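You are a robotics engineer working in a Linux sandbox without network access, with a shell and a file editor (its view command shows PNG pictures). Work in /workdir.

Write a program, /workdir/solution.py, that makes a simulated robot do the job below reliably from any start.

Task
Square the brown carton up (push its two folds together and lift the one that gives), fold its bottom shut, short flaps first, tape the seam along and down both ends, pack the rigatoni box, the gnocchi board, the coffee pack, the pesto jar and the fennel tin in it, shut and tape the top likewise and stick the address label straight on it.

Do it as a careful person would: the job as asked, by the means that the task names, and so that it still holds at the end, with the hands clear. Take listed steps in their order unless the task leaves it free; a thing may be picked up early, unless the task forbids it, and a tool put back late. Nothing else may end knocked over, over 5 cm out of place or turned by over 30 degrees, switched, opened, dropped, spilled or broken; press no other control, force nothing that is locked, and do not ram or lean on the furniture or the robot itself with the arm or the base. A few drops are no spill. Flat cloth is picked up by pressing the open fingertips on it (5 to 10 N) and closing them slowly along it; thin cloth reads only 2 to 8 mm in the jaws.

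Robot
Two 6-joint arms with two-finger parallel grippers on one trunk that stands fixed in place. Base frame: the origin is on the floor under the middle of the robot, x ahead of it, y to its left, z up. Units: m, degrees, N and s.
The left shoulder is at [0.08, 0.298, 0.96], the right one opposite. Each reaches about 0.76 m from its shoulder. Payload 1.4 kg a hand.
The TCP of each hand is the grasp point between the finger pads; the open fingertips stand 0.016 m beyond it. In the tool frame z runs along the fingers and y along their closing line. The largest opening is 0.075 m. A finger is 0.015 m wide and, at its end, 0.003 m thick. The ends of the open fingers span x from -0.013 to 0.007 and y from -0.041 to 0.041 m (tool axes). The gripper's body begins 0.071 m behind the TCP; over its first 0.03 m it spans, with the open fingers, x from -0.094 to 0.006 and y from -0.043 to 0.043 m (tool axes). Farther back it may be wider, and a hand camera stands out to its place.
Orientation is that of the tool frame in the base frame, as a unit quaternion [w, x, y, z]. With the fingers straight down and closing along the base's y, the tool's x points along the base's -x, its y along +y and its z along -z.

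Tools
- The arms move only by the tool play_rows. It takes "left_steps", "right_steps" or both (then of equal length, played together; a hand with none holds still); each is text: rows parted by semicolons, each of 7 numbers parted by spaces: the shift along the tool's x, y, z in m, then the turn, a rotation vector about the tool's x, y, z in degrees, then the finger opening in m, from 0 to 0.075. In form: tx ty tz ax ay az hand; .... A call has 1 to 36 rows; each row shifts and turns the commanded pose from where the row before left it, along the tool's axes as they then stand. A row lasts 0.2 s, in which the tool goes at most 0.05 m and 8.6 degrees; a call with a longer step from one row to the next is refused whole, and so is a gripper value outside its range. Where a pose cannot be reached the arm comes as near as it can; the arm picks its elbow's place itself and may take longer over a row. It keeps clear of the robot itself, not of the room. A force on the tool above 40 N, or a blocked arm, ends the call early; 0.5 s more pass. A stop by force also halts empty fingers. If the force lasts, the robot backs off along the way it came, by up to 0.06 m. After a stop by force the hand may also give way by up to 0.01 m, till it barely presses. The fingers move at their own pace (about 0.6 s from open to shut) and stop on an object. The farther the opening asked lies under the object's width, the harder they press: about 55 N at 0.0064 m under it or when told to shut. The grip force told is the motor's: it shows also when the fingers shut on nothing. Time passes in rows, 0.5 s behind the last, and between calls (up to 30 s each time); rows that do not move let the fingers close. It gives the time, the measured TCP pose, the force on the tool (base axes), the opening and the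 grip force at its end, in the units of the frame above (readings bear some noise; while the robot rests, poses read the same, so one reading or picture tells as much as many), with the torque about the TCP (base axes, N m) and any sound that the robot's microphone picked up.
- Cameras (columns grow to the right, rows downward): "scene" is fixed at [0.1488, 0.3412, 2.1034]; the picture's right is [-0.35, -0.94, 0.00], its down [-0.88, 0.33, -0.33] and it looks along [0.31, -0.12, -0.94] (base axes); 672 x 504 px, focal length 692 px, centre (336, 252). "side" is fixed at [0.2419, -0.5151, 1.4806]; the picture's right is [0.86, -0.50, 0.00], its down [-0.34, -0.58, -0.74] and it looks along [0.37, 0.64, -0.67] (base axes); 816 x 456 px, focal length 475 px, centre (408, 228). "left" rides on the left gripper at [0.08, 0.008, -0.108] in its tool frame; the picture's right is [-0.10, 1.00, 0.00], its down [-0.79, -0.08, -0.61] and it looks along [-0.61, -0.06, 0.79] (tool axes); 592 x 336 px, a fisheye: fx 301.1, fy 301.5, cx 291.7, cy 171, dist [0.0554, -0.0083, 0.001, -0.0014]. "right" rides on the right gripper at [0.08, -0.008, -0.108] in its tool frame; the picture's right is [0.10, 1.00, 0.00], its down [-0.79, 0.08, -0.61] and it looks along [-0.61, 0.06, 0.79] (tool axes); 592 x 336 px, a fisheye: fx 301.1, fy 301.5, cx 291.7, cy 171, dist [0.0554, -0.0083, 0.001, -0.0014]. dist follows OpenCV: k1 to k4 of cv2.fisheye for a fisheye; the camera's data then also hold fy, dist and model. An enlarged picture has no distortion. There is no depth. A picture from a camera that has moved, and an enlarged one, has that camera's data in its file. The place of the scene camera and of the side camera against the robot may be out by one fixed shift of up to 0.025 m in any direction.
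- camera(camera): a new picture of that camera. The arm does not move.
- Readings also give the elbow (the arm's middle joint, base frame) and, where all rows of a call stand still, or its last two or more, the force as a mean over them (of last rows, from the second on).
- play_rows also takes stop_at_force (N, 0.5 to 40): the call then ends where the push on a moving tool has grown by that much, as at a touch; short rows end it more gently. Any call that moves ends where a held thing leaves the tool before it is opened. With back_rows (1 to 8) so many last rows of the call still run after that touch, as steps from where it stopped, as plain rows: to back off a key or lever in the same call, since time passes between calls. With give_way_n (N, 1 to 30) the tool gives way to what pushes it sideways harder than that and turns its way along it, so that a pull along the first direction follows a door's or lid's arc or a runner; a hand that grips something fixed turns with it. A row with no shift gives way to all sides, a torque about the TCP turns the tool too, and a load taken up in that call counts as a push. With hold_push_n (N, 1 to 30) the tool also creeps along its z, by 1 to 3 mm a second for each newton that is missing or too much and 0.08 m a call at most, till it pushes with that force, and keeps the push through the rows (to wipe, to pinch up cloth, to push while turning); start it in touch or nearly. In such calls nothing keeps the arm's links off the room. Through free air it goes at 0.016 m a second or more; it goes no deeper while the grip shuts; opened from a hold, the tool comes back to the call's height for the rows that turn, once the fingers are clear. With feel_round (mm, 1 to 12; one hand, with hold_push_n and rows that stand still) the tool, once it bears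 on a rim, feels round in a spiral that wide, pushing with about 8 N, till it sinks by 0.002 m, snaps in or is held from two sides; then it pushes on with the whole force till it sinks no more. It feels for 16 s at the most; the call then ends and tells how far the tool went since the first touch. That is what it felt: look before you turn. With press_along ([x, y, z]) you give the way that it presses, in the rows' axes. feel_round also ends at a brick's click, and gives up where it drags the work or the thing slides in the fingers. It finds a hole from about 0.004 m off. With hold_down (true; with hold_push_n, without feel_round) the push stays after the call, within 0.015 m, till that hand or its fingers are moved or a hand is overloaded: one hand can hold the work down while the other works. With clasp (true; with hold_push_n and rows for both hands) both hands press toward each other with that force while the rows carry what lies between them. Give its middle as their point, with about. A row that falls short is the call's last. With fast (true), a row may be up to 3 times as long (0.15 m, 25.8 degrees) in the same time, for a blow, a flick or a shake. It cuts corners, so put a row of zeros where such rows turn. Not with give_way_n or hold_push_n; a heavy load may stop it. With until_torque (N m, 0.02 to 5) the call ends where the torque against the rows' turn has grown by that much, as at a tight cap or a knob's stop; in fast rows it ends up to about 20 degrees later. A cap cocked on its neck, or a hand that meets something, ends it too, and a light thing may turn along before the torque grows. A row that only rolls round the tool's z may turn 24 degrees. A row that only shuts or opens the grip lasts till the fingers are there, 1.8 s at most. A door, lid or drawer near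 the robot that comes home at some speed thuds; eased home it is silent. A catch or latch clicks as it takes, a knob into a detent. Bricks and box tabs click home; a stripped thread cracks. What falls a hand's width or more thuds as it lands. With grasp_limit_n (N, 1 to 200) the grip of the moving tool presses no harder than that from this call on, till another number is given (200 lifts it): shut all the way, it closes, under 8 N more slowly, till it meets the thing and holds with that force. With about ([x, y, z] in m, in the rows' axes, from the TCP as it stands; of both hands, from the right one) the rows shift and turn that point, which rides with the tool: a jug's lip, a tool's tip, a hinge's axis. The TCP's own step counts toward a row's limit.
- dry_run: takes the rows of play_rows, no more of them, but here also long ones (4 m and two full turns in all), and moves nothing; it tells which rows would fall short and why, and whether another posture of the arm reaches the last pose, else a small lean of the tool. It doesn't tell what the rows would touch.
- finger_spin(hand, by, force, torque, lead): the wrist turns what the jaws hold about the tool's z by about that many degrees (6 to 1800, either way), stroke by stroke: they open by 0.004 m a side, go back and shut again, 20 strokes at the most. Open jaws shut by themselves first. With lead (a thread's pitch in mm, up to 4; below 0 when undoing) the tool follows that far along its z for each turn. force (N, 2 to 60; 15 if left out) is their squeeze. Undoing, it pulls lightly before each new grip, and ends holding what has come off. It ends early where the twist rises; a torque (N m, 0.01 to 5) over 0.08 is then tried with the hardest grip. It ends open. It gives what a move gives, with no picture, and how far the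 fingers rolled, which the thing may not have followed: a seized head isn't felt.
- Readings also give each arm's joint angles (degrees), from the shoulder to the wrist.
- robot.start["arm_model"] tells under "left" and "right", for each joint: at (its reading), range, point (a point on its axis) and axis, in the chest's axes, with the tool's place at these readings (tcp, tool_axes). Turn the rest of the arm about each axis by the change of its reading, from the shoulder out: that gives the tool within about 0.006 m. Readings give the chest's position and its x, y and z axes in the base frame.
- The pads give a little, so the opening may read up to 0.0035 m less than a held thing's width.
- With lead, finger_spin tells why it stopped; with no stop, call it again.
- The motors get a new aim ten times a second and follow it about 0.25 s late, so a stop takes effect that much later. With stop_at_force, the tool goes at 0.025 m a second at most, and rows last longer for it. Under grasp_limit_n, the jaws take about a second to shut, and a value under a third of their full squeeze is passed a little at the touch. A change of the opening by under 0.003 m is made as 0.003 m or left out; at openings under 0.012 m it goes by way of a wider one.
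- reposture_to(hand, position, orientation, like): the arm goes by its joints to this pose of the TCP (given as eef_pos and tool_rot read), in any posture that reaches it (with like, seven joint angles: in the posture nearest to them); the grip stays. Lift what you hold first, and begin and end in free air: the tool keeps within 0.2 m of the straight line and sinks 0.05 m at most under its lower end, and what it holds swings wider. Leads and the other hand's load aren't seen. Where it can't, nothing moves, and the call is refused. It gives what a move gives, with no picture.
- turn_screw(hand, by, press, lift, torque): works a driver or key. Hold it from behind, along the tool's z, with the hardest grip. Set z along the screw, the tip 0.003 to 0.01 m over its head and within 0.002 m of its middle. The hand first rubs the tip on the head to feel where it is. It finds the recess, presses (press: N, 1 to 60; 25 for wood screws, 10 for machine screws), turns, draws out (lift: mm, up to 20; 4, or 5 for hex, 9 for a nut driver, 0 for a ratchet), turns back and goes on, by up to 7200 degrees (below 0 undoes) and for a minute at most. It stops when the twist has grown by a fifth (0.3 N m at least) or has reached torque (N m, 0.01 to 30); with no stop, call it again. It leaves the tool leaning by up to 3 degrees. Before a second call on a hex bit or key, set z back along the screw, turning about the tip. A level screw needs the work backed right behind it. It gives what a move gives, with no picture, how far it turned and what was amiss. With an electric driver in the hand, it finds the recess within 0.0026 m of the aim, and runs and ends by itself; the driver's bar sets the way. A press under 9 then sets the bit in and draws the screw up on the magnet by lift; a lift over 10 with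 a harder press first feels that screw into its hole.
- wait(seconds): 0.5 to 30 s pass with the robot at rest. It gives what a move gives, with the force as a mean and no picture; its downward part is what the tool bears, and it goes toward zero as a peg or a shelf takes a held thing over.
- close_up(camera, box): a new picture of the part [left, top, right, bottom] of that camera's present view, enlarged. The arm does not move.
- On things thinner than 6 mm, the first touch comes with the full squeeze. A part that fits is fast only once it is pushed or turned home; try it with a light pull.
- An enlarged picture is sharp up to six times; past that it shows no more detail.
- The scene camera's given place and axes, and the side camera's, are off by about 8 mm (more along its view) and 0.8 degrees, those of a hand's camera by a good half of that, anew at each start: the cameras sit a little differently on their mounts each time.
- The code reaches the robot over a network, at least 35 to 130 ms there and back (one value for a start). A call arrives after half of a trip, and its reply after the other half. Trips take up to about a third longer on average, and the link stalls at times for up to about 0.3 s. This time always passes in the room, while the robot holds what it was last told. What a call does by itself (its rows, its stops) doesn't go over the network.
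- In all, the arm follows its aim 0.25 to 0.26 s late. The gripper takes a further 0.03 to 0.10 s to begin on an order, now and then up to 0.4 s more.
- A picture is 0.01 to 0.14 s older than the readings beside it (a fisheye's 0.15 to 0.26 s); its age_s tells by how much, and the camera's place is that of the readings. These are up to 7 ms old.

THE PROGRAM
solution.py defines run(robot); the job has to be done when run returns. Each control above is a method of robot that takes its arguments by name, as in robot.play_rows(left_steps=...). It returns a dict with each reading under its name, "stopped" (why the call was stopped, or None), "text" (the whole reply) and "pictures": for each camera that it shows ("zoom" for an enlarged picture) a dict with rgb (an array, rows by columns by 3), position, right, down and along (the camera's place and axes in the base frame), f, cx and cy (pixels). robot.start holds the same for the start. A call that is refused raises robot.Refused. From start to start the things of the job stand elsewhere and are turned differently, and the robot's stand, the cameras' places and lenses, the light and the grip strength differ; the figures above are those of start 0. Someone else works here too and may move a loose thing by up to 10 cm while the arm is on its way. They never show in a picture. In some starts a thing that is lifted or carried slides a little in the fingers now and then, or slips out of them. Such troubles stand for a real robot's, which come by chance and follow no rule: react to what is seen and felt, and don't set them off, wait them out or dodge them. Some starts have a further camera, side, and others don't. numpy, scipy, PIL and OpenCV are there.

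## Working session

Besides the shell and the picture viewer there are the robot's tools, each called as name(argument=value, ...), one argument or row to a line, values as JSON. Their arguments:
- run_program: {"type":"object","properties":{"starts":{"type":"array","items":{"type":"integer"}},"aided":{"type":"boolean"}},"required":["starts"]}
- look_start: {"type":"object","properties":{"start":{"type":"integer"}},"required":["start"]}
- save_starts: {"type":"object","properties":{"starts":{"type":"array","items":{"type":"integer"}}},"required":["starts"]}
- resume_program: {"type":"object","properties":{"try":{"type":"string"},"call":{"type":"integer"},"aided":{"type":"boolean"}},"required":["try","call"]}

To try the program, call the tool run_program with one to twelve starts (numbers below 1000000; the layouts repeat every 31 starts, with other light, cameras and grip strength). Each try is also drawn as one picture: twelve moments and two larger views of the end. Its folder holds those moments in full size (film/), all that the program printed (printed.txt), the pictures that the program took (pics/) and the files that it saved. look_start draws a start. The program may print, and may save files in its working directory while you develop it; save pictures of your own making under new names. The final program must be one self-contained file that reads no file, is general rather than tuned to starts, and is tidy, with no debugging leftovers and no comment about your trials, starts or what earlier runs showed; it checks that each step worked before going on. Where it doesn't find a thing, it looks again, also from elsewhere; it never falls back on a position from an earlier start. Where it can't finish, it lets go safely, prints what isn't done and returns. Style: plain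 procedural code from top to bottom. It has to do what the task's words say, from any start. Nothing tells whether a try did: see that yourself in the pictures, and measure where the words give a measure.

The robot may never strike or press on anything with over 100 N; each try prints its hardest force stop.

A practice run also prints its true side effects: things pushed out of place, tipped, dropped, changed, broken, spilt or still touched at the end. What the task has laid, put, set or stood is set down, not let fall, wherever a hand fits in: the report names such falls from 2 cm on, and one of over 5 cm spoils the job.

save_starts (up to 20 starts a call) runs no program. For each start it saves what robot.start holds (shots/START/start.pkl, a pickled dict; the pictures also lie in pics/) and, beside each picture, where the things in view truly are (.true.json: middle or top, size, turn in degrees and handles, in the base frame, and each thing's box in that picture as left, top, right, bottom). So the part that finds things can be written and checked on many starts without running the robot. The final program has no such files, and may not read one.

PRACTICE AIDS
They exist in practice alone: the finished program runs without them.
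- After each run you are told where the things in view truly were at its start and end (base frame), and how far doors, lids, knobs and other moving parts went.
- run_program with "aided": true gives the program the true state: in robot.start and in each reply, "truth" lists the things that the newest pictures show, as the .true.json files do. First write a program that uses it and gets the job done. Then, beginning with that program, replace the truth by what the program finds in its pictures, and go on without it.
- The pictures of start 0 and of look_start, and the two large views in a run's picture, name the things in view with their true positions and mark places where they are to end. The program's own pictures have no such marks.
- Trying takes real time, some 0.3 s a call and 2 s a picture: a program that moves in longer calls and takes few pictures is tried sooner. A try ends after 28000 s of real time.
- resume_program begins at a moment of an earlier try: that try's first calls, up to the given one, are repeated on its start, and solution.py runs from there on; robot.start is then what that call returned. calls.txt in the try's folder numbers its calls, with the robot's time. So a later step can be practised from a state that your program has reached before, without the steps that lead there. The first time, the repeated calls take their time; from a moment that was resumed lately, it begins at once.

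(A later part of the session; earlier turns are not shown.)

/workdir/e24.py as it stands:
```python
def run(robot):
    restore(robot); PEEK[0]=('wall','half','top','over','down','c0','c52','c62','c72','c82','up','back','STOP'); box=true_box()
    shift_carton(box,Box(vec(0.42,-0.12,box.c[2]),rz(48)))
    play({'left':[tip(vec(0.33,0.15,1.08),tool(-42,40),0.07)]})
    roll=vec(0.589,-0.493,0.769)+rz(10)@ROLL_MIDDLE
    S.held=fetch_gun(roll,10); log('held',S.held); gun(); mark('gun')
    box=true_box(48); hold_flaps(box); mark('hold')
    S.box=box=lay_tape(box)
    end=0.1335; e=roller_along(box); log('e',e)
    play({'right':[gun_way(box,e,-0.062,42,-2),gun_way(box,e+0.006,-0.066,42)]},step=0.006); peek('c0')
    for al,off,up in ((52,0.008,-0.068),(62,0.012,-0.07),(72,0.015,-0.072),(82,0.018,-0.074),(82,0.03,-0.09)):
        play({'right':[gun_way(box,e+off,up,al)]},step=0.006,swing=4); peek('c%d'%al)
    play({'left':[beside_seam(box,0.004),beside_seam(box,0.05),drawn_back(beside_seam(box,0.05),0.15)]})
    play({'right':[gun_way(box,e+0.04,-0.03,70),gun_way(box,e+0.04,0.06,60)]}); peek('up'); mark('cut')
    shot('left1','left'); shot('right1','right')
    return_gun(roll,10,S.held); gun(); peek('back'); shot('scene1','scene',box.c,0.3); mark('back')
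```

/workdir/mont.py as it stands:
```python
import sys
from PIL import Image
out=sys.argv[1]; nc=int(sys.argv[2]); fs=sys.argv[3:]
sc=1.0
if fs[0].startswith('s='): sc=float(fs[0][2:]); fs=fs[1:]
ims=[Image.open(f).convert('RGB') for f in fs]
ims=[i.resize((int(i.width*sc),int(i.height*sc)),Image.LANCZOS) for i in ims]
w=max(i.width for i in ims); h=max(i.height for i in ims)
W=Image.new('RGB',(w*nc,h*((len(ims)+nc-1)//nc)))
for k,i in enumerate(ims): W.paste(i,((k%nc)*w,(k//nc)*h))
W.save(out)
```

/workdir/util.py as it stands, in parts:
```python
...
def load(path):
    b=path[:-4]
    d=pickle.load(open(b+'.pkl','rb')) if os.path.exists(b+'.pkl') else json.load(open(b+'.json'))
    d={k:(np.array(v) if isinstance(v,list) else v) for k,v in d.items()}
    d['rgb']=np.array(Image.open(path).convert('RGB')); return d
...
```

```bash
cd /workdir; python3 mont.py v/m.png 3 s=0.9 $(for n in 0 3 14 19 24 10; do echo runs/048_start$n/scenez.png; done); python3 -c "
from util import *
p=load('runs/048_start0/scenez.png'); q=load('runs/048_start0/scene.png')
for a in (p,q): print({k:(v if k!='rgb' else v.shape) for k,v in a.items()})"
```

```text
{'position': array([0.1488, 0.3412, 2.1034]), 'right': array([-0.3461, -0.9382,  0.    ]), 'down': array([-0.8847,  0.3264, -0.3328]), 'along': array([ 0.3123, -0.1152, -0.943 ]), 'f': 1418.5, 'cx': 344.2, 'cy': 153.7, 'age_s': 0.102, 'rgb': (504, 672, 3)}
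{'position': array([0.1488, 0.3412, 2.1034]), 'right': array([-0.3461, -0.9382,  0.    ]), 'down': array([-0.8847,  0.3264, -0.3328]), 'along': array([ 0.3123, -0.1152, -0.943 ]), 'f': 692.4, 'cx': 336.0, 'cy': 252.0, 'age_s': 0.085, 'rgb': (504, 672, 3)}
```

View /workdir/v/m.png

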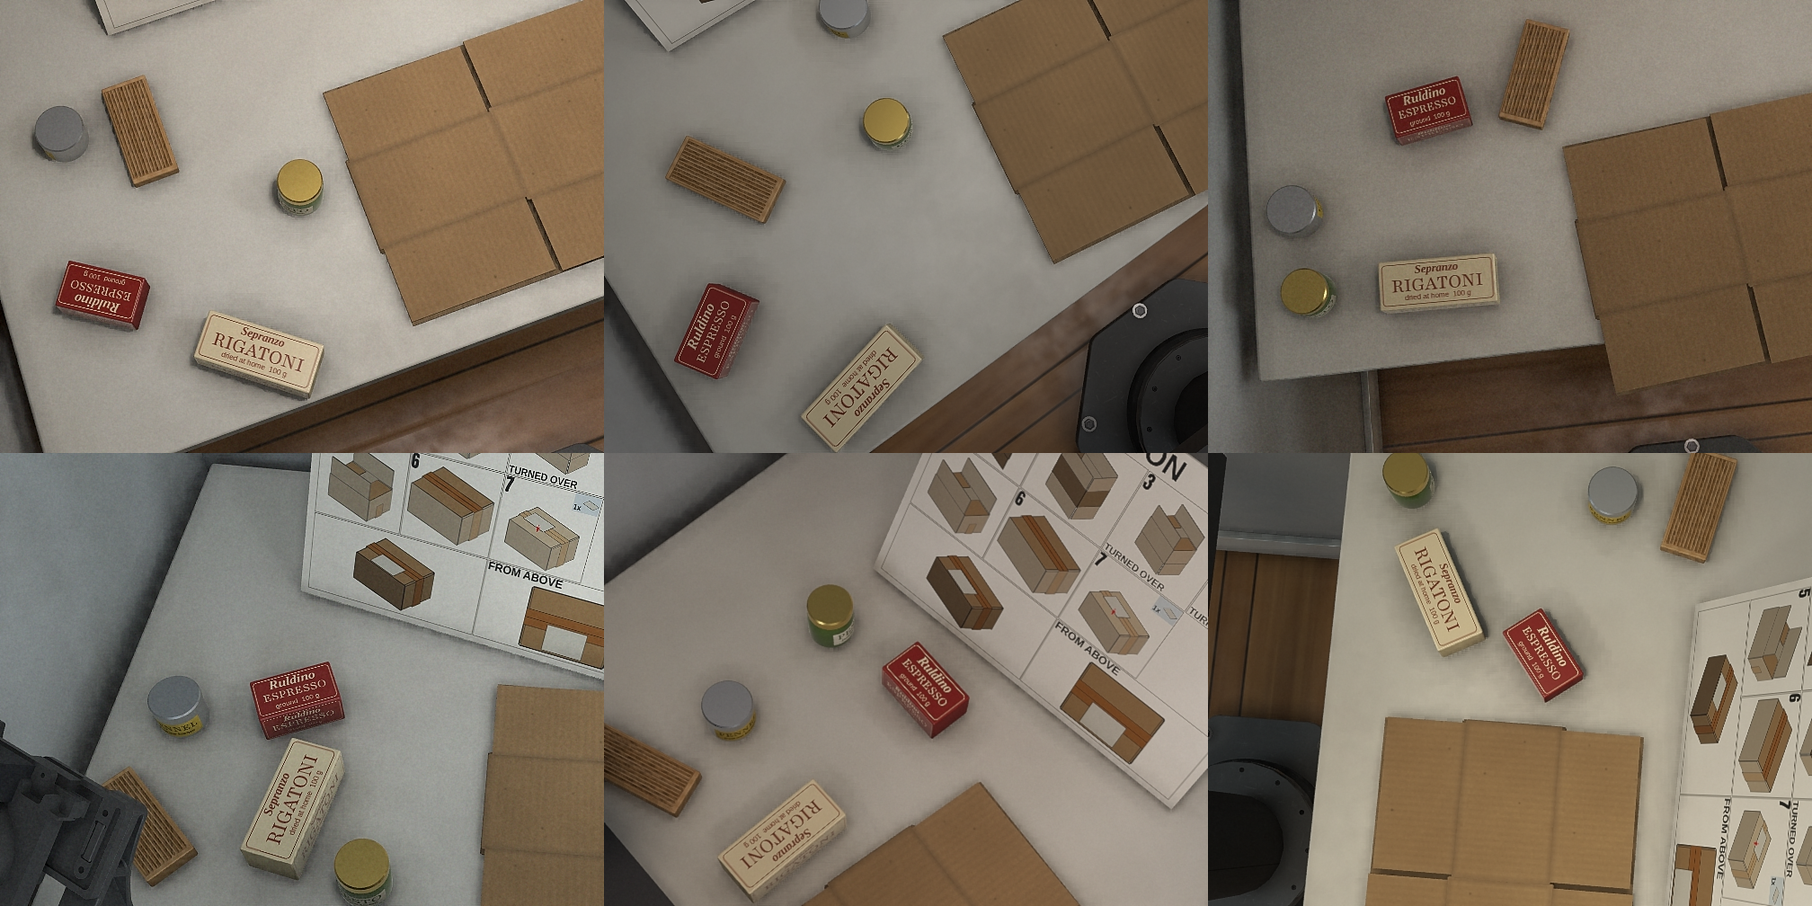

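```bash
cd /workdir && ls && wc -l kin.py mot.py job.py dev.py x.py e11.py e12.py e24.py e25.py cal.py cal3.py cal4.py && cat kin.py mot.py
```

```text
build.py
cal.pkl
cal.py
cal2.pkl
cal2.py
cal3.py
cal4.py
col.py
dev.py
e1.py
e10.py
e11.py
e12.py
e13.py
e14.py
e15.py
e16.py
e17.py
e18.py
e19.py
e2.py
e20.py
e21.py
e22.py
e23.py
e24.py
e25.py
e3.py
e4.py
e5.py
e6.py
e7.py
e8.py
e8b.py
e8c.py
e9.py
gen.py
job.py
kin.py
lay.py
mont.py
mot.py
parts.txt
pics
rs.sh
runs
sh.sh
shots
solution.py
start0
t.py
tab.py
tr.sh
util.py
v
x.py
   82 kin.py
  201 mot.py
  239 job.py
   71 dev.py
   33 x.py
   36 e11.py
   12 e12.py
   16 e24.py
   60 e25.py
   68 cal.py
   45 cal3.py
   23 cal4.py
  886 total
from collections import namedtuple

import numpy as np
from scipy.spatial.transform import Rotation as Rot

TABLE = 0.74
SIDE = {"left": 1.0, "right": -1.0}
LIMITS = np.array([[-148, 173], [-88, 118], [2, 175], [-88, 88], [2, 178], [-118, 118]], float)
DOWN = np.diag([-1.0, 1.0, -1.0])
WRIST_TO_TCP = np.array([0.044, 0.0, 0.1664])
X, Y, Z = np.eye(3)


def vec(*a):
    return np.array(a, float)


def unit(v):
    v = np.asarray(v, float)
    return v / (np.linalg.norm(v) + 1e-12)


def rx(a):
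    c, s = np.cos(np.radians(a)), np.sin(np.radians(a))
    return np.array([[1, 0, 0], [0, c, -s], [0, s, c]])


def ry(a):
    c, s = np.cos(np.radians(a)), np.sin(np.radians(a))
    return np.array([[c, 0, s], [0, 1, 0], [-s, 0, c]])


def rz(a):
    c, s = np.cos(np.radians(a)), np.sin(np.radians(a))
    return np.array([[c, -s, 0], [s, c, 0], [0, 0, 1]])


def turn(v):
    return Rot.from_rotvec(np.radians(v)).as_matrix()


def turn_of(R):
    return np.degrees(Rot.from_matrix(R).as_rotvec())


def wrap(a):
    return (a + 180.0) % 360.0 - 180.0


def arm_points(hand, q):
    """Shoulder, elbow, wrist pitch joint, wrist middle, TCP and tool axes for six joint angles."""
    s = SIDE[hand]
    A = rz(-s * q[0])
    shoulder = vec(0.06, 0.3 * s, 0.96) + A @ vec(0.02, 0, 0)
    elbow = shoulder + A @ ry(q[1]) @ vec(0, 0, 0.264)
    pitch = elbow + A @ ry(q[1] + q[2]) @ vec(-0.06, 0, 0.245)
    wrist = pitch + A @ ry(q[1] + q[2] + q[3]) @ vec(0, 0, 0.074)
    R = A @ ry(q[1] + q[2] + q[3] - 180) @ rx(s * (q[4] - 90)) @ DOWN @ rz(-s * q[5])
    return shoulder, elbow, pitch, wrist, wrist + R @ WRIST_TO_TCP, R


def solve_arm(hand, p, R):
    """Joint angles for a TCP pose and the smallest margin to a limit in degrees (below 0: out of reach)."""
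    s = SIDE[hand]
    w = p - R @ WRIST_TO_TCP - vec(0.06, 0.3 * s, 0.96)
    az = np.degrees(np.arctan2(w[1], w[0]))
    M = rz(-az) @ R
    z = M[:, 2]
    yaw = np.degrees(np.arcsin(np.clip(z[1], -1, 1)))
    phi = wrap(np.degrees(np.arctan2(-z[0], -z[2])) + 45) - 45
    N = (ry(phi) @ rx(yaw) @ DOWN).T @ M
    roll = np.degrees(np.arctan2(N[1, 0], N[0, 0]))
    r = np.hypot(w[0], w[1]) - 0.02 + 0.074 * np.sin(np.radians(phi))
    h = w[2] + 0.074 * np.cos(np.radians(phi))
    a, b, d = 0.264, 0.25224, np.hypot(r, h)
    c = (d * d - a * a - b * b) / (2 * a * b)
    bend = np.arccos(np.clip(c, -1, 1))
    q2 = np.degrees(np.arctan2(r, h) - np.arctan2(b * np.sin(bend), a + b * np.cos(bend)))
    q3 = np.degrees(bend) + 13.76
    q = vec(-s * az, q2, q3, phi + 180 - q2 - q3, 90 + s * yaw, -s * roll)
    margin = min((q - LIMITS[:, 0]).min(), (LIMITS[:, 1] - q).min(), (a + b - d) * 1000)
    return q, margin


STIFFNESS = vec(380, 430, 230, 23, 13, 11)
TIP = vec(-0.003, 0.0, 0.016)
ZERO = np.zeros(3)
Way = namedtuple("Way", "p R grip push", defaults=(None, ZERO))


class State:
    """What the program knows: the robot, its last reply and the commanded poses."""


S = State()


def read_pose(hand):
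    w = S.last[hand + "_tool_rot"]
    return vec(*S.last[hand + "_eef_pos"]), Rot.from_quat([w[1], w[2], w[3], w[0]]).as_matrix()


def offset_pose(hand, p, R, offsets):
    """The pose that the tool has when the joints stand so many degrees further."""
    q = solve_arm(hand, p, R)[0]
    p0, R0 = arm_points(hand, q)[4:]
    p1, R1 = arm_points(hand, q + offsets)[4:]
    return p + p1 - p0, R1 @ R0.T @ R


def pose(hand):
    return offset_pose(hand, *read_pose(hand), S.offsets[hand])


def tip_at(hand):
    p, R = pose(hand)
    return p + R @ TIP


def force(hand):
    return vec(*S.last.get(hand + "_mean force", S.last[hand + "_ft_force"]))


def width(hand):
    return S.last[hand + "_grip_width"]


def call(tool, **args):
    reply = getattr(S.robot, tool)(**args)
    if "left_eef_pos" in reply:
        S.last = reply
    return reply


def begin(robot):
    S.robot, S.last = robot, robot.start
    S.offsets = {h: np.zeros(6) for h in SIDE}
    S.load = {h: (0.0, ZERO) for h in SIDE}
    S.point, S.into = {h: TIP for h in SIDE}, ZERO
    S.sent = {h: read_pose(h) for h in SIDE}
    S.cmd = {h: Way(*pose(h), 0.075) for h in SIDE}


def tool(azimuth, tilt=0.0, roll=0.0):
    """Tool axes: fingers down, leant by tilt so that they point along the azimuth, rolled about themselves."""
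    return rz(azimuth) @ ry(-tilt) @ DOWN @ rz(roll)


def tip(p, R, grip=None, push=ZERO):
    """The waypoint that puts the middle between the fingertips at p."""
    return Way(p - R @ TIP, R, grip, push)


def blend(a, b, t):
    return Way(a.p + t * (b.p - a.p), a.R @ turn(t * turn_of(a.R.T @ b.R)), b.grip, a.push + t * (b.push - a.push))


def eased(hand, p, R, spare=3.0):
    """The pose, turned or drawn in as little as is needed to keep the joints off their ends."""
    for _ in range(12):
        q, margin = solve_arm(hand, p, R)
        if margin > spare - 1.0:
            break
        shoulder, _, _, _, reached, _ = arm_points(hand, q)
        if q[2] < 13.76 + 14:
            p = reached + 0.002 * unit(shoulder - reached)
        R = arm_points(hand, np.clip(q, LIMITS[:, 0] + spare, LIMITS[:, 1] - spare))[5]
    return p, R


def command(hand, way):
    """The pose to ask for, so that the soft joints come to rest at the waypoint under its push and the load."""
    bend = np.zeros(6)
    weight, centre = S.load[hand]
    if weight or way.push.any():
        q = solve_arm(hand, way.p, way.R)[0]
        near = [arm_points(hand, q + d)[4:] for d in np.vstack([np.zeros(6), 0.1 * np.eye(6)])]
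        work = np.array([(p + R @ S.point[hand]) @ way.push + (p + R @ centre)[2] * weight for p, R in near])
        bend = np.degrees((work[1:] - work[0]) / np.radians(0.1) / STIFFNESS)
    return eased(hand, *offset_pose(hand, way.p, way.R, bend - S.offsets[hand]))


def play(paths, step=0.03, swing=7.0, rest=0, **options):
    """Takes each hand through its list of waypoints; the lists run in step. Tells whether it got through."""
    rows = {h: [] for h in paths}
    at = {h: S.cmd[h] for h in paths}
    sent = {h: S.sent[h] for h in paths}
    for k in range(max(len(w) for w in paths.values())):
        goal, n = {}, 1
        for h, ways in paths.items():
            g = Way(*ways[min(k, len(ways) - 1)])
            goal[h] = g._replace(grip=at[h].grip) if g.grip is None else g
            (p0, R0), sent[h] = sent[h], command(h, g)
            n = max(n, np.linalg.norm(sent[h][0] - p0) / step, np.linalg.norm(turn_of(R0.T @ sent[h][1])) / swing)
        n = int(np.ceil(n - 1e-6))
        for h in paths:
            rows[h] += [blend(at[h], goal[h], (i + 1) / n) for i in range(n)]
        at = goal
    for h in rows:
        rows[h] += [rows[h][-1]] * rest
    for k in range(0, len(rows[h]), 36):
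        for h in rows:
            text = []
            for way in rows[h][k:k + 36]:
                (p0, R0), (p1, R1) = S.sent[h], command(h, way)
                shift, spin = R0.T @ (p1 - p0), turn_of(R0.T @ R1)
                part = 1 / max(1.0, np.linalg.norm(shift) / 0.049, np.linalg.norm(spin) / 8.5)
                text.append("%.5f %.5f %.5f %.3f %.3f %.3f %.4f" % (*(part * shift), *(part * spin), way.grip))
                S.sent[h], S.cmd[h] = (p0 + R0 @ (part * shift), R0 @ turn(part * spin)), way
            options[h + "_steps"] = ";".join(text)
        reply = call("play_rows", **options)
        if reply["stopped"] or "out of reach" in reply["text"]:
            for h in rows:
                S.sent[h], S.cmd[h] = read_pose(h), Way(*pose(h), S.cmd[h].grip)
            return False
    return True


def contact(hand, way=None):
    """Where the hand's working point is, or would be at a waypoint."""
    p, R = pose(hand) if way is None else way[:2]
    return p + R @ S.point[hand]


def effort(hand):
    """The force that the working point exerts, judged by how far it lags behind its waypoint."""
    way = S.cmd[hand]
    q = solve_arm(hand, way.p, way.R)[0]
    near = np.array([contact(hand, arm_points(hand, q + d)[4:]) for d in np.vstack([np.zeros(6), 0.1 * np.eye(6)])])
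    lever = (near[1:] - near[0]) / np.radians(0.1)
    softness = lever.T @ (lever / STIFFNESS[:, None]) + 0.0006 * np.eye(3)
    return way.push + np.linalg.solve(softness, contact(hand, way) - contact(hand))


def guide(hand, ways, most=3.0, **options):
    """Like play for one hand, but makes up for what holds it back. Along its push the hand follows the surface."""
    for way in ways:
        into, drag = unit(way.push), effort(hand)
        for normal in (S.into, into):
            drag = drag - normal * (normal @ drag)
        drag *= min(1.0, most / (np.linalg.norm(drag) + 1e-9))
        depth = np.clip(into @ (contact(hand) - contact(hand, way)), -0.012, 0.012) if S.into @ into > 0.9 else 0.0
        S.into = into
        if not play({hand: [way._replace(p=way.p + depth * into, push=way.push + drag)]}, **options):
            return False
    return True


def move(hand, p=None, R=None, grip=None, push=ZERO, **options):
    now = S.cmd[hand]
    return play({hand: [Way(now.p if p is None else p, now.R if R is None else R, grip, push)]}, **options)


def swing_path(hand, goal, n=6):
    """Waypoints along which the joints turn evenly, while the hand's working point goes straight."""
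    start = S.cmd[hand]
    q0, q1 = (solve_arm(hand, *eased(hand, *way[:2]))[0] for way in (start, goal))
    a, b = contact(hand, start), contact(hand, goal)
    turns = [arm_points(hand, q0 + (q1 - q0) * k / n)[5] for k in range(1, n)]
    return [Way(a + (b - a) * (k + 1) / n - R @ S.point[hand], R, goal.grip) for k, R in enumerate(turns)] + [goal]


def feel(hand, way, direction, far=0.03):
    """Steps from a waypoint along a direction till the working point is held back; gives how far it had got then."""
    play({hand: [way]}, rest=1)
    free = direction @ (contact(hand) - contact(hand, way))
    for depth in np.arange(0.005, far, 0.005):
        play({hand: [way._replace(p=way.p + depth * direction)]}, rest=1)
        reached = direction @ (contact(hand) - contact(hand, way))
        if depth + free - reached > 0.004:
            return reached
    return None


def project(pic, P):
    c = (np.asarray(P, float) - pic["position"]) @ np.array([pic["right"], pic["down"], pic["along"]]).T
    if pic.get("model") == "fisheye":
        r = np.hypot(c[..., 0], c[..., 1]) + 1e-9
        t = np.arctan2(r, c[..., 2])
        k = t * (1 + sum(d * t ** (2 * i + 2) for i, d in enumerate(pic["dist"]))) / r
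    else:
        k = 1 / c[..., 2]
    return np.stack([pic["cx"] + pic["f"] * k * c[..., 0], pic["cy"] + pic.get("fy", pic["f"]) * k * c[..., 1]], -1)
```

```bash
cd /workdir && cat job.py dev.py x.py build.py
```

```text
HALF_LONG, HALF_WIDE, WALL, FLAP = 0.1215, 0.0865, 0.111, 0.086
OTHER = {"left": "right", "right": "left"}
Box = namedtuple("Box", "c F")


def sin(a):
    return np.sin(np.radians(a))


def cos(a):
    return np.cos(np.radians(a))


def ramp(a, xs, ys):
    return float(np.interp(a, xs, ys))


def both(pairs):
    return {h: [pair[h] for pair in pairs] for h in SIDE}


def on(box, across, along, up):
    return box.c + box.F @ vec(across, along, up)


def drawn_back(way, by):
    return Way(way.p - by * way.R @ Z, way.R, way.grip)


def on_short_flaps(box, angle, off=0.0):
    """Both hands, with open fingers on the outside of the short flaps."""
    along, up = HALF_LONG - 0.05 * sin(angle) + (0.007 + off) * cos(angle), 0.05 * cos(angle) + 0.003 * sin(angle) - 0.0035
    return {h: tip(on(box, 0, s * along, up), box.F @ tool(-90 * s, ramp(angle, [60, 120], [32, 20])), 0.06)
            for h, s in SIDE.items()}


def astride(box, lean, gap, up, along=0.085, down=0.0):
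    """Both hands astride the ends of the far long flap, with their inner fingertips over the short flaps."""
    L = box.F @ ry(-lean)
    return {h: tip(on(box, HALF_WIDE - 0.037 - 0.2 * max(up, 0), s * along, up) + (gap / 2 + 0.0015) * L @ X,
                   L @ tool(-90 * s, 60), gap, -down * Z) for h, s in SIDE.items()}


def on_long_flap(box, hand, angle, radius, along, off=0.0, push=ZERO):
    """The shut fingers on the outside of a long flap: the left hand's on the near one, the right's on the far one."""
    s = SIDE[hand]
    across = HALF_WIDE - radius * sin(angle) + (0.006 + off) * cos(angle)
    return tip(on(box, -s * across, along, radius * cos(angle) + (0.004 + off) * sin(angle)),
               box.F @ ry(-15) @ tool(-90 * s, 45), 0, box.F @ push)


def fold_short_flaps(box):
    play(both([on_short_flaps(box, 0, 0.05), on_short_flaps(box, 0, 0.015)]))
    for angles in (range(0, 91, 15), (60, 30), range(45, 121, 15)):
        play(both([on_short_flaps(box, a) for a in angles]), step=0.015, rest=1)
    play(both([on_short_flaps(box, a) for a in range(105, -1, -15)]), step=0.025)


def lean_far_flap(box):
    """Holds the short flaps down and bends the far flap over them, so that it keeps them down."""
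    play(both([astride(box, 25, 0.075, 0.075, 0.18), astride(box, 15, 0.075, 0.05, 0.14)]))
    play(both([astride(box, 15, 0.075, 0.035, 0.105), astride(box, 15, 0.075, 0.018, 0.09, 3),
               astride(box, 15, 0.075, -0.006, down=9)]), step=0.01, rest=1)
    peek('in')
    play(both([astride(box, lean, gap, ramp(lean, [15, 72], [-0.006, 0.002]), down=9)
               for lean, gap in ((30, 0.07), (45, 0.06), (60, 0.045), (66, 0.033), (70, 0.022), (72, 0.0125))]),
         step=0.006, swing=4, rest=2)
    peek('lean'); mark('lean')
    call("wait", seconds=8)
    play(both([astride(box, 70, 0.025, 0.002, down=7), astride(box, 64, 0.045, 0.001, down=5),
               astride(box, 55, 0.075, 0.0, down=3), astride(box, 50, 0.075, 0.014)]), step=0.006, swing=4, rest=1)
    peek('open')
    play(both([astride(box, 50, 0.075, 0.018, 0.14), astride(box, 45, 0.075, 0.06, 0.2)]), step=0.02)
    peek('out'); mark('out')


def flap_way(box, hand, angle, newtons=0.0, off=0.0):
    push = newtons * vec(SIDE[hand] * cos(angle), 0, -sin(angle))
    return on_long_flap(box, hand, angle, ramp(angle, [30, 90], [0.068, 0.054]), ramp(angle, [30, 90], [0, 0.015]) * SIDE[hand], off, push)


def press_long_flap(box, hand, backing):
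    """Bends a long flap flat, always pushing square to it, while the other hand holds the carton at its waypoint."""
    s, other = SIDE[hand], OTHER[hand]
    for _ in range(12):
        across, _, up = (contact(hand) - box.c) @ box.F
        angle = np.degrees(np.arctan2(HALF_WIDE + s * across + 0.004, up - 0.004))
        if angle > 83:
            break
        normal = box.F @ vec(s * cos(angle + 5), 0, -sin(angle + 5))
        push = np.clip(effort(hand) @ normal, 3, 14) * normal
        log(hand, 'angle %.0f r %.3f push %.1f' % (angle, np.hypot(HALF_WIDE + s * across, up), np.linalg.norm(push)))
        play({hand: [flap_way(box, hand, min(angle + 14, 90))._replace(push=push)],
              other: [backing._replace(push=backing.push - 0.7 * push * vec(1, 1, 0))]}, step=0.008)
    play({hand: [flap_way(box, hand, 90, 16)], other: [backing]}, step=0.01, rest=1)
    return angle > 83


def fold_long_flaps(box):
    """Presses the far flap flat while the left hand backs the carton, then the near flap."""
    play({"left": [on_long_flap(box, "left", 0, 0.06, 0.17, 0.03)] + [on_long_flap(box, "left", 0, 0.012, 0, off) for off in (0.025, 0.001)],
          "right": [on_long_flap(box, "right", 30, 0.08, -0.16, 0.035)] + [flap_way(box, "right", 30, 0, off) for off in (0.03, 0.005)]})
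    press_long_flap(box, "right", S.cmd["left"])
    peek('far'); mark('far')
    play({"left": [on_long_flap(box, "left", 0, 0.012, 0, 0.015), flap_way(box, "left", 0, 0, 0.015), flap_way(box, "left", 0)]})
    press_long_flap(box, "left", S.cmd["right"])
    peek('near'); mark('near')
    call("wait", seconds=8)
    play(both([{h: flap_way(box, h, *at) for h in SIDE} for at in ((88, 8), (72, 4), (55, 0), (45, 0, 0.015))]
              + [{h: on_long_flap(box, h, 45, 0.08, 0.18 * s, 0.04) for h, s in SIDE.items()}]), step=0.02)
    peek('free'); mark('folded')


def clasping(middle, F, pitch, half, newtons=0.0):
    """Both hands, with shut fingers against the short walls."""
    return {h: tip(middle + F @ vec(0, s * half, 0), F @ ry(-pitch) @ rx(-s * 30) @ DOWN, 0, -s * newtons * F @ Y)
            for h, s in SIDE.items()}


def heading(F):
    return np.degrees(np.arctan2(F[1, 0], F[0, 0]))


def shift_carton(box, goal, pitch=52):
    """Takes the carton between both hands and stands it at another place, turned."""
    a, b = box.c - 0.05 * Z, goal.c - 0.05 * Z
    play(both([clasping(a + 0.08 * Z, box.F, pitch, 0.18), clasping(a, box.F, pitch, 0.145)]))
    play(both([clasping(a, box.F, pitch, 0.124), clasping(a, box.F, pitch, 0.124, 7)]), step=0.007, rest=2)
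    peek('clasp')
    play(both([clasping(a + t * (b - a) + 0.015 * Z, box.F @ rz(t * heading(box.F.T @ goal.F)), pitch, 0.124, 7)
               for t in np.linspace(0, 1, 8)]), step=0.012, swing=5)
    play(both([clasping(b - 0.002 * Z, goal.F, pitch, 0.124, 7)]), step=0.006, rest=1)
    peek('turned')
    play(both([clasping(b, goal.F, pitch, 0.124), clasping(b, goal.F, pitch, 0.15), clasping(b + 0.08 * Z, goal.F, pitch + 10, 0.16)]), step=0.015)
    mark('turned')


ROLLER, ROLL_MIDDLE, HANDLE, GUN_MASS = 0.012, vec(-0.106, 0.06, 0), vec(-0.2, 0.036, -0.003), vec(-0.12, 0.045, 0)
GUN_GRASP = tool(180, -20)


def at_handle(roll, yaw, hand_yaw, up=0.0, grip=None):
    return Way(roll + rz(yaw) @ (HANDLE - ROLL_MIDDLE) + up * Z, rz(hand_yaw) @ GUN_GRASP, grip)


def gun_yaw_in_reach(roll, yaw):
    while solve_arm("right", *at_handle(roll, yaw, yaw)[:2])[0][5] > 112:
        yaw += 1
    return yaw


def fetch_gun(roll, yaw):
    """Swings the handle round to where the wrist can take it, grips it and lifts the gun."""
    held = gun_yaw_in_reach(roll, yaw)
    play({"right": swing_path("right", at_handle(roll, yaw, held - 3, 0.2, 0.07))
          + [at_handle(roll, yaw, held - 3, up) for up in (0.05, 0)]}, rest=1)
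    play({"right": [at_handle(roll, (yaw + held) / 2, held, 0, 0.05), at_handle(roll, held, held, 0, 0.035),
                    at_handle(roll, held, held, 0, 0)]}, step=0.008, rest=4)
    S.gun = GUN_GRASP.T
    S.point["right"] = -S.gun @ HANDLE
    S.load["right"] = (4.8, S.point["right"] + S.gun @ GUN_MASS)
    play({"right": [at_handle(roll, held, held, 0.05)]}, step=0.012)
    play({"right": [at_handle(roll, held, held, 0.24)]})
    return held


def return_gun(roll, yaw, held):
    play({"right": swing_path("right", at_handle(roll, held, held, 0.24)) + [at_handle(roll, held, held, 0.04)]}, step=0.02, swing=5)
    play({"right": [at_handle(roll, held, held, 0.0)]}, step=0.008, rest=1)
    S.point["right"], S.load["right"] = TIP, (0.0, ZERO)
    play({"right": [at_handle(roll, held, held, 0, 0.03), at_handle(roll, (yaw + held) / 2, held, 0, 0.04),
                    at_handle(roll, yaw - 4, held - 3, 0, 0.05), at_handle(roll, yaw, held - 3, 0, 0.07)]}, step=0.008, rest=1)
    play({"right": [at_handle(roll, yaw, held - 3, 0.05), at_handle(roll, yaw, held, 0.22)]})


def gun_way(box, along, up, slope, forward=0.0, down=0.0):
    """The roller's middle over the seam, with the handle raised by slope from the way that the tape is laid."""
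    nose = box.F @ vec(0, -cos(slope), -sin(slope))
    axle = -box.F @ X
    R = np.column_stack([nose, np.cross(axle, nose), axle]) @ S.gun.T
    return Way(on(box, 0, along, up) - R @ S.point["right"], R, None, box.F @ vec(0, forward, -down))


def across_seam(box, up, grip, newtons=0.0):
    return tip(on(box, 0, 0.085, up), box.F @ tool(-90, 40), grip, -newtons * Z)


def beside_seam(box, up, newtons=0.0, forward=0.0):
    return tip(on(box, 0.064, 0, up), tool(-95, 65), 0, box.F @ vec(0, forward, -newtons))


def roller_along(box):
    return ((contact("right") - box.c) @ box.F)[1]


def hold_flaps(box):
    play({"left": [across_seam(box, 0.1, 0.07), across_seam(box, 0.06, 0.07)]})
    play({"left": [across_seam(box, 0.04, 0.07), across_seam(box, 0.02, 0.06, 10), across_seam(box, 0.003, 0.045, 20)]}, step=0.01, rest=2)


def lay_tape(box):
    """Rolls the tape up the right wall, along the seam and down the left wall, and cuts it."""
    end, top = HALF_LONG + ROLLER, ROLLER + 0.0016
    play({"right": swing_path("right", gun_way(box, -0.09, top + 0.035, 90))}, step=0.03, swing=6)
    drop = feel("right", gun_way(box, -0.09, top + 0.012, 90), -Z)
    log('drop', drop)
    S.point["right"] = S.point["right"] + (0.012 - drop) * S.gun @ X
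    play({"right": [gun_way(box, -0.09, top + 0.012, 90), gun_way(box, -end - 0.02, top + 0.01, 95),
                    gun_way(box, -end - 0.02, -0.058, 98)]}, step=0.015)
    peek('ready'); mark('ready')
    play({"right": [gun_way(box, -end, -0.058, 98), gun_way(box, -end, -0.058, 98, 8)]}, step=0.008, rest=1)
    S.into = box.F @ Y
    guide("right", [gun_way(box, roller_along(box), up, 98, 8) for up in (-0.05, -0.025, -0.008)], step=0.008)
    peek('wall')
    edge = roller_along(box)
    log('edge', edge + end)
    box = box._replace(c=on(box, 0, edge + end, 0))
    play({"right": [gun_way(box, -end, -0.004, 98, 3), gun_way(box, -end + 0.003, top, 98, 1.5),
                    gun_way(box, -end + 0.017, top + 0.002, 98, 2)]}, step=0.005)
    guide("right", [gun_way(box, along, top, 98, 0, 8) for along in (-end + 0.02, -0.09, -0.04, 0.015)], step=0.012)
    peek('half'); mark('half')
    play({"left": [across_seam(box, 0.003, 0.045), across_seam(box, 0.04, 0.045), drawn_back(across_seam(box, 0.05, 0), 0.06),
                   beside_seam(box, 0.08)._replace(p=beside_seam(box, 0.08).p + 0.18 * Y)]}, step=0.025)
    guide("right", [gun_way(box, along, top, slope, 0, 8) for along, slope in
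                    ((0.04, 85), (0.065, 70), (0.088, 55), (0.108, 43))], step=0.012, swing=5)
    peek('top'); mark('top')
    play({"left": [beside_seam(box, 0.04), beside_seam(box, 0.012)]})
    play({"left": [beside_seam(box, 0.004), beside_seam(box, 0.004, 22)]}, step=0.01)
    play({"right": [gun_way(box, 0.11, top + 0.001, 42, 1), gun_way(box, end + 0.007, top - 0.002, 42, 1),
                    gun_way(box, end + 0.007, -0.011, 42, 0, 1)]}, step=0.006, rest=1)
    peek('over')
    play({"left": [beside_seam(box, 0.004, 22, 4)], "right": [gun_way(box, end, -0.012, 42, -8, 1)]}, step=0.007, rest=1)
    log('far wall', roller_along(box) - end)
    S.into = -box.F @ Y
    guide("right", [gun_way(box, roller_along(box), up, 42, -8) for up in (-0.02, -0.04, -0.06)], step=0.008)
    peek('down'); mark('down')
    return box

import time, pickle, base64, zlib
from PIL import Image
np.set_printoptions(precision=4, suppress=True, linewidth=200)
NC=[0]
def log(*a):
    with open('log.txt','a') as f: print(*a,file=f)
_call=call
def call(tool,**args):
    t=time.time()
    r=_call(tool,**args); NC[0]+=1
    with open('trace.txt','a') as f:
        s='%d %s t=%s real=%.1f '%(NC[0],tool,S.last['time_s'],time.time()-t)+str({k:v for k,v in args.items() if not k.endswith('_steps')})
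        for h in SIDE:
            if h+'_steps' in args:
                p,R=pose(h); s+='\n    %s cmd %s err %s rot %s ff %s F %s w %.4f q %s'%(h[0],contact(h,S.cmd[h]).round(3),((contact(h)-contact(h,S.cmd[h]))*1000).round(0),turn_of(R@S.cmd[h][1].T).round(0),S.cmd[h].push.round(0),force(h).round(0),width(h),S.last[h+'_joint angles'])
        extra=[l for l in r['text'].split('\n') if not l.startswith(('left_','right_','chest','time_s','right joints allow','left joints allow','stops so far'))]
        if tool not in('camera','close_up') and (extra or r['stopped']): s+='\n    !! %s %s'%(r['stopped'],extra)
        print(s,file=f)
    if 'truth' in r: TRUTH.update({t['name']:t for t in r['truth']})
    return r
def plain(v):
    if isinstance(v,tuple) and hasattr(v,'_fields'): return ('NT',type(v).__name__,tuple(v))
    if isinstance(v,dict): return {k:plain(x) for k,x in v.items()}
    return v
def unplain(v):
    if isinstance(v,tuple) and len(v)==3 and isinstance(v[0],str) and v[0]=='NT': return globals()[v[1]](*v[2])
    if isinstance(v,dict): return {k:unplain(x) for k,x in v.items()}
    return v
def snapshot():
    if not PICS0: PICS0.update({k:dict(v,rgb=np.zeros(v['rgb'].shape[:2]+(0,),np.uint8)) for k,v in S.robot.start['pictures'].items() if k in('scene','side')})
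    d={k:plain(v) for k,v in S.__dict__.items() if k not in('robot','last')}
    return NC[0],d,PICS0,TRUTH
_play=play
def play(*a,**k):
    r=_play(*a,**k)
    with open('states.pkl','ab') as f: pickle.dump(snapshot(),f)
    if not r and STRICT[0]: peek('STOP'); raise SystemError('stopped')
    return r
STRICT=[True]
TRUTH={}
def save(pic,name):
    Image.fromarray(np.ascontiguousarray(pic['rgb'])).save(name+'.png')
    pickle.dump({k:v for k,v in pic.items() if k!='rgb'},open(name+'.pkl','wb'))
def shot(name,cam,P=None,half=0.2):
    snapshot(); full=PICS0.get(cam)
    if P is None:
        p=call('camera',camera=cam)['pictures'][cam]
    else:
        if cam in SIDE: full=call('camera',camera=cam)['pictures'][cam]
        u,v=project(full,P); r=half*full['f']/np.linalg.norm(P-full['position']); H,W=full['rgb'].shape[:2]
        p=call('close_up',camera=cam,box=[int(max(0,u-r)),int(max(0,v-r*H/W)),int(min(W,u+r)),int(min(H,v+r*H/W))])['pictures']['zoom']
    save(p,name); return p
PICS0={}
def mark(name):
    pickle.dump(snapshot(),open('mark_%s.pkl'%name,'wb')); log('MARK',name,'call',NC[0],'t',S.last['time_s'])
def restore(robot):
    n,d,p,t=pickle.loads(zlib.decompress(base64.b64decode(RESUME)))
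    NC[0]=n; S.__dict__.update(unplain(d)); PICS0.update(p); TRUTH.update(t); S.robot=robot
    S.last=robot.start
    if 'left_eef_pos' not in S.last: call('wait',seconds=0.5)
def angles(tag=''):
    log(tag,' '.join('%s=%.1f'%(''.join(w[0] for w in n.split()[2:]),t['now']) for n,t in sorted(TRUTH.items()) if 'now' in t), {k:TRUTH['brown carton'].get(k) for k in('centre','yaw','tilt')} if 'brown carton' in TRUTH else '')
def cal9():
    S.offsets={'left':vec(-0.2,0.3,0.1,0.35,0.75,-1.2),'right':vec(0,0.4,0.0,0.4,0.7,-1.2)}
_eased=eased
def eased(hand,p,R,spare=3.0):
    p1,R1=_eased(hand,p,R,spare); d=np.linalg.norm(turn_of(R1@R.T)); e=np.linalg.norm(p1-p)*1000
    if d+e>2 and d+e>WARNED.get((hand,NC[0]),0)+6: WARNED[hand,NC[0]]=d+e; log('EASED',hand,'call',NC[0]+1,p,solve_arm(hand,p,R)[0].round(0),'%.0fdeg %.0fmm'%(d,e))
    return p1,R1
WARNED={}
def look(n,c=vec(0.41,-0.07,0.88),half=0.40):
    shot(n,'side',c,half); angles(n)
PEEK=[None]; NP=[0]
def peek(n):
    NP[0]+=1
    if PEEK[0] is None or n in PEEK[0]: look('p%02d_%s'%(NP[0],n))
def hands(c,pitch,F,half,f=0,be=30):
    return {h:tip(c+F@vec(0,s*half,0),F@ry(-pitch)@rx(-s*be)@DOWN,0,-s*f*F@Y) for h,s in SIDE.items()}
I=np.eye(3)
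def gun():
    g=TRUTH.get('red tape gun',{}); log('gun',{k:g.get(k) for k in('centre','yaw','tilt')},'w',width('right'),'F',force('right'),'M',S.last['right_moment'],'FL',force('left'),[k for k in TRUTH if 'tape' in k])
GP=vec(-0.2,0.036,-0.003); GR=tool(180,-20)
Gt=GR.T; Ot=-GR.T@GP
def true_box(near=0):
    """from the flap pivots of the newest truth"""
    TRUTH.clear(); call('camera',camera='scene')
    if sum('flap' in k for k in TRUTH)<6: call('camera',camera='side')
    P={k.split()[2]+k.split()[3][0]:vec(*t['pivot']) for k,t in TRUTH.items() if k.endswith('flap')}
    hi=max('bt',key=lambda e: np.mean([p[2] for k,p in P.items() if k[-1]==e] or [0]))
    def get(n):
        if n+hi in P: return P[n+hi]
        o=P.get(n+('b' if hi=='t' else 't')); return None if o is None else o+0.111*Z
    f,b,l,r=[get(n) for n in('front','back','left','right')]
    ax=[vec(*t['axis']) for k,t in TRUTH.items() if k.endswith('flap') and k.split()[2] in('front','back')][0]
    a=np.degrees(np.arctan2(ax[1],ax[0]))-90 if l is None or r is None else None
    a=np.degrees(np.arctan2(ax[1],ax[0]))-90; a=near+wrap(2*(a-near))/2
    c=(f+b)/2 if f is not None and b is not None else (l+r)/2+0.004*Z
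    log('box',c,round(a,1),hi); return Box(c,rz(a))
def anchor(hand,way):
    p,R=command(hand,way); q=Rot.from_matrix(R).as_quat()
    r=call('reposture_to',hand=hand,position=[float(v) for v in p],orientation=[float(q[3]),float(q[0]),float(q[1]),float(q[2])])
    S.sent[hand],S.cmd[hand]=(p,R),way._replace(grip=S.cmd[hand].grip)
    pp,RR=pose(hand); log('anchor',hand,((pp-way.p)*1000).round(1),turn_of(RR@way.R.T).round(1),S.last['time_s'],r['text'][-300:] if r['stopped'] else '')
import sys,base64,zlib,pickle,os,glob
# usage: build.py exp.py [run markname|call]
parts=open('parts.txt').read().split()
s=''.join(open(f).read() for f in parts)+open('dev.py').read()
if len(sys.argv)>2:
    d=glob.glob('runs/%03d_*'%int(sys.argv[2].split('_')[0]))
    d=[x for x in d if '_' not in sys.argv[2] or x.endswith('start'+sys.argv[2].split('_')[1])][0]
    if sys.argv[3].isdigit():
        f=open(d+'/states.pkl','rb'); st=None
        while True:
            try: x=pickle.load(f)
            except EOFError: break
            if x[0]<=int(sys.argv[3]): st=x
        b=pickle.dumps(st)
    else: b=open(d+'/mark_%s.pkl'%sys.argv[3],'rb').read()
    s+='RESUME=%r\n'%base64.b64encode(zlib.compress(b)).decode(); print('resume',d,'at call',pickle.loads(b)[0])
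s+=open('x.py').read()+open(sys.argv[1]).read()
compile(s,'solution.py','exec'); open('solution.py','w').write(s)
```

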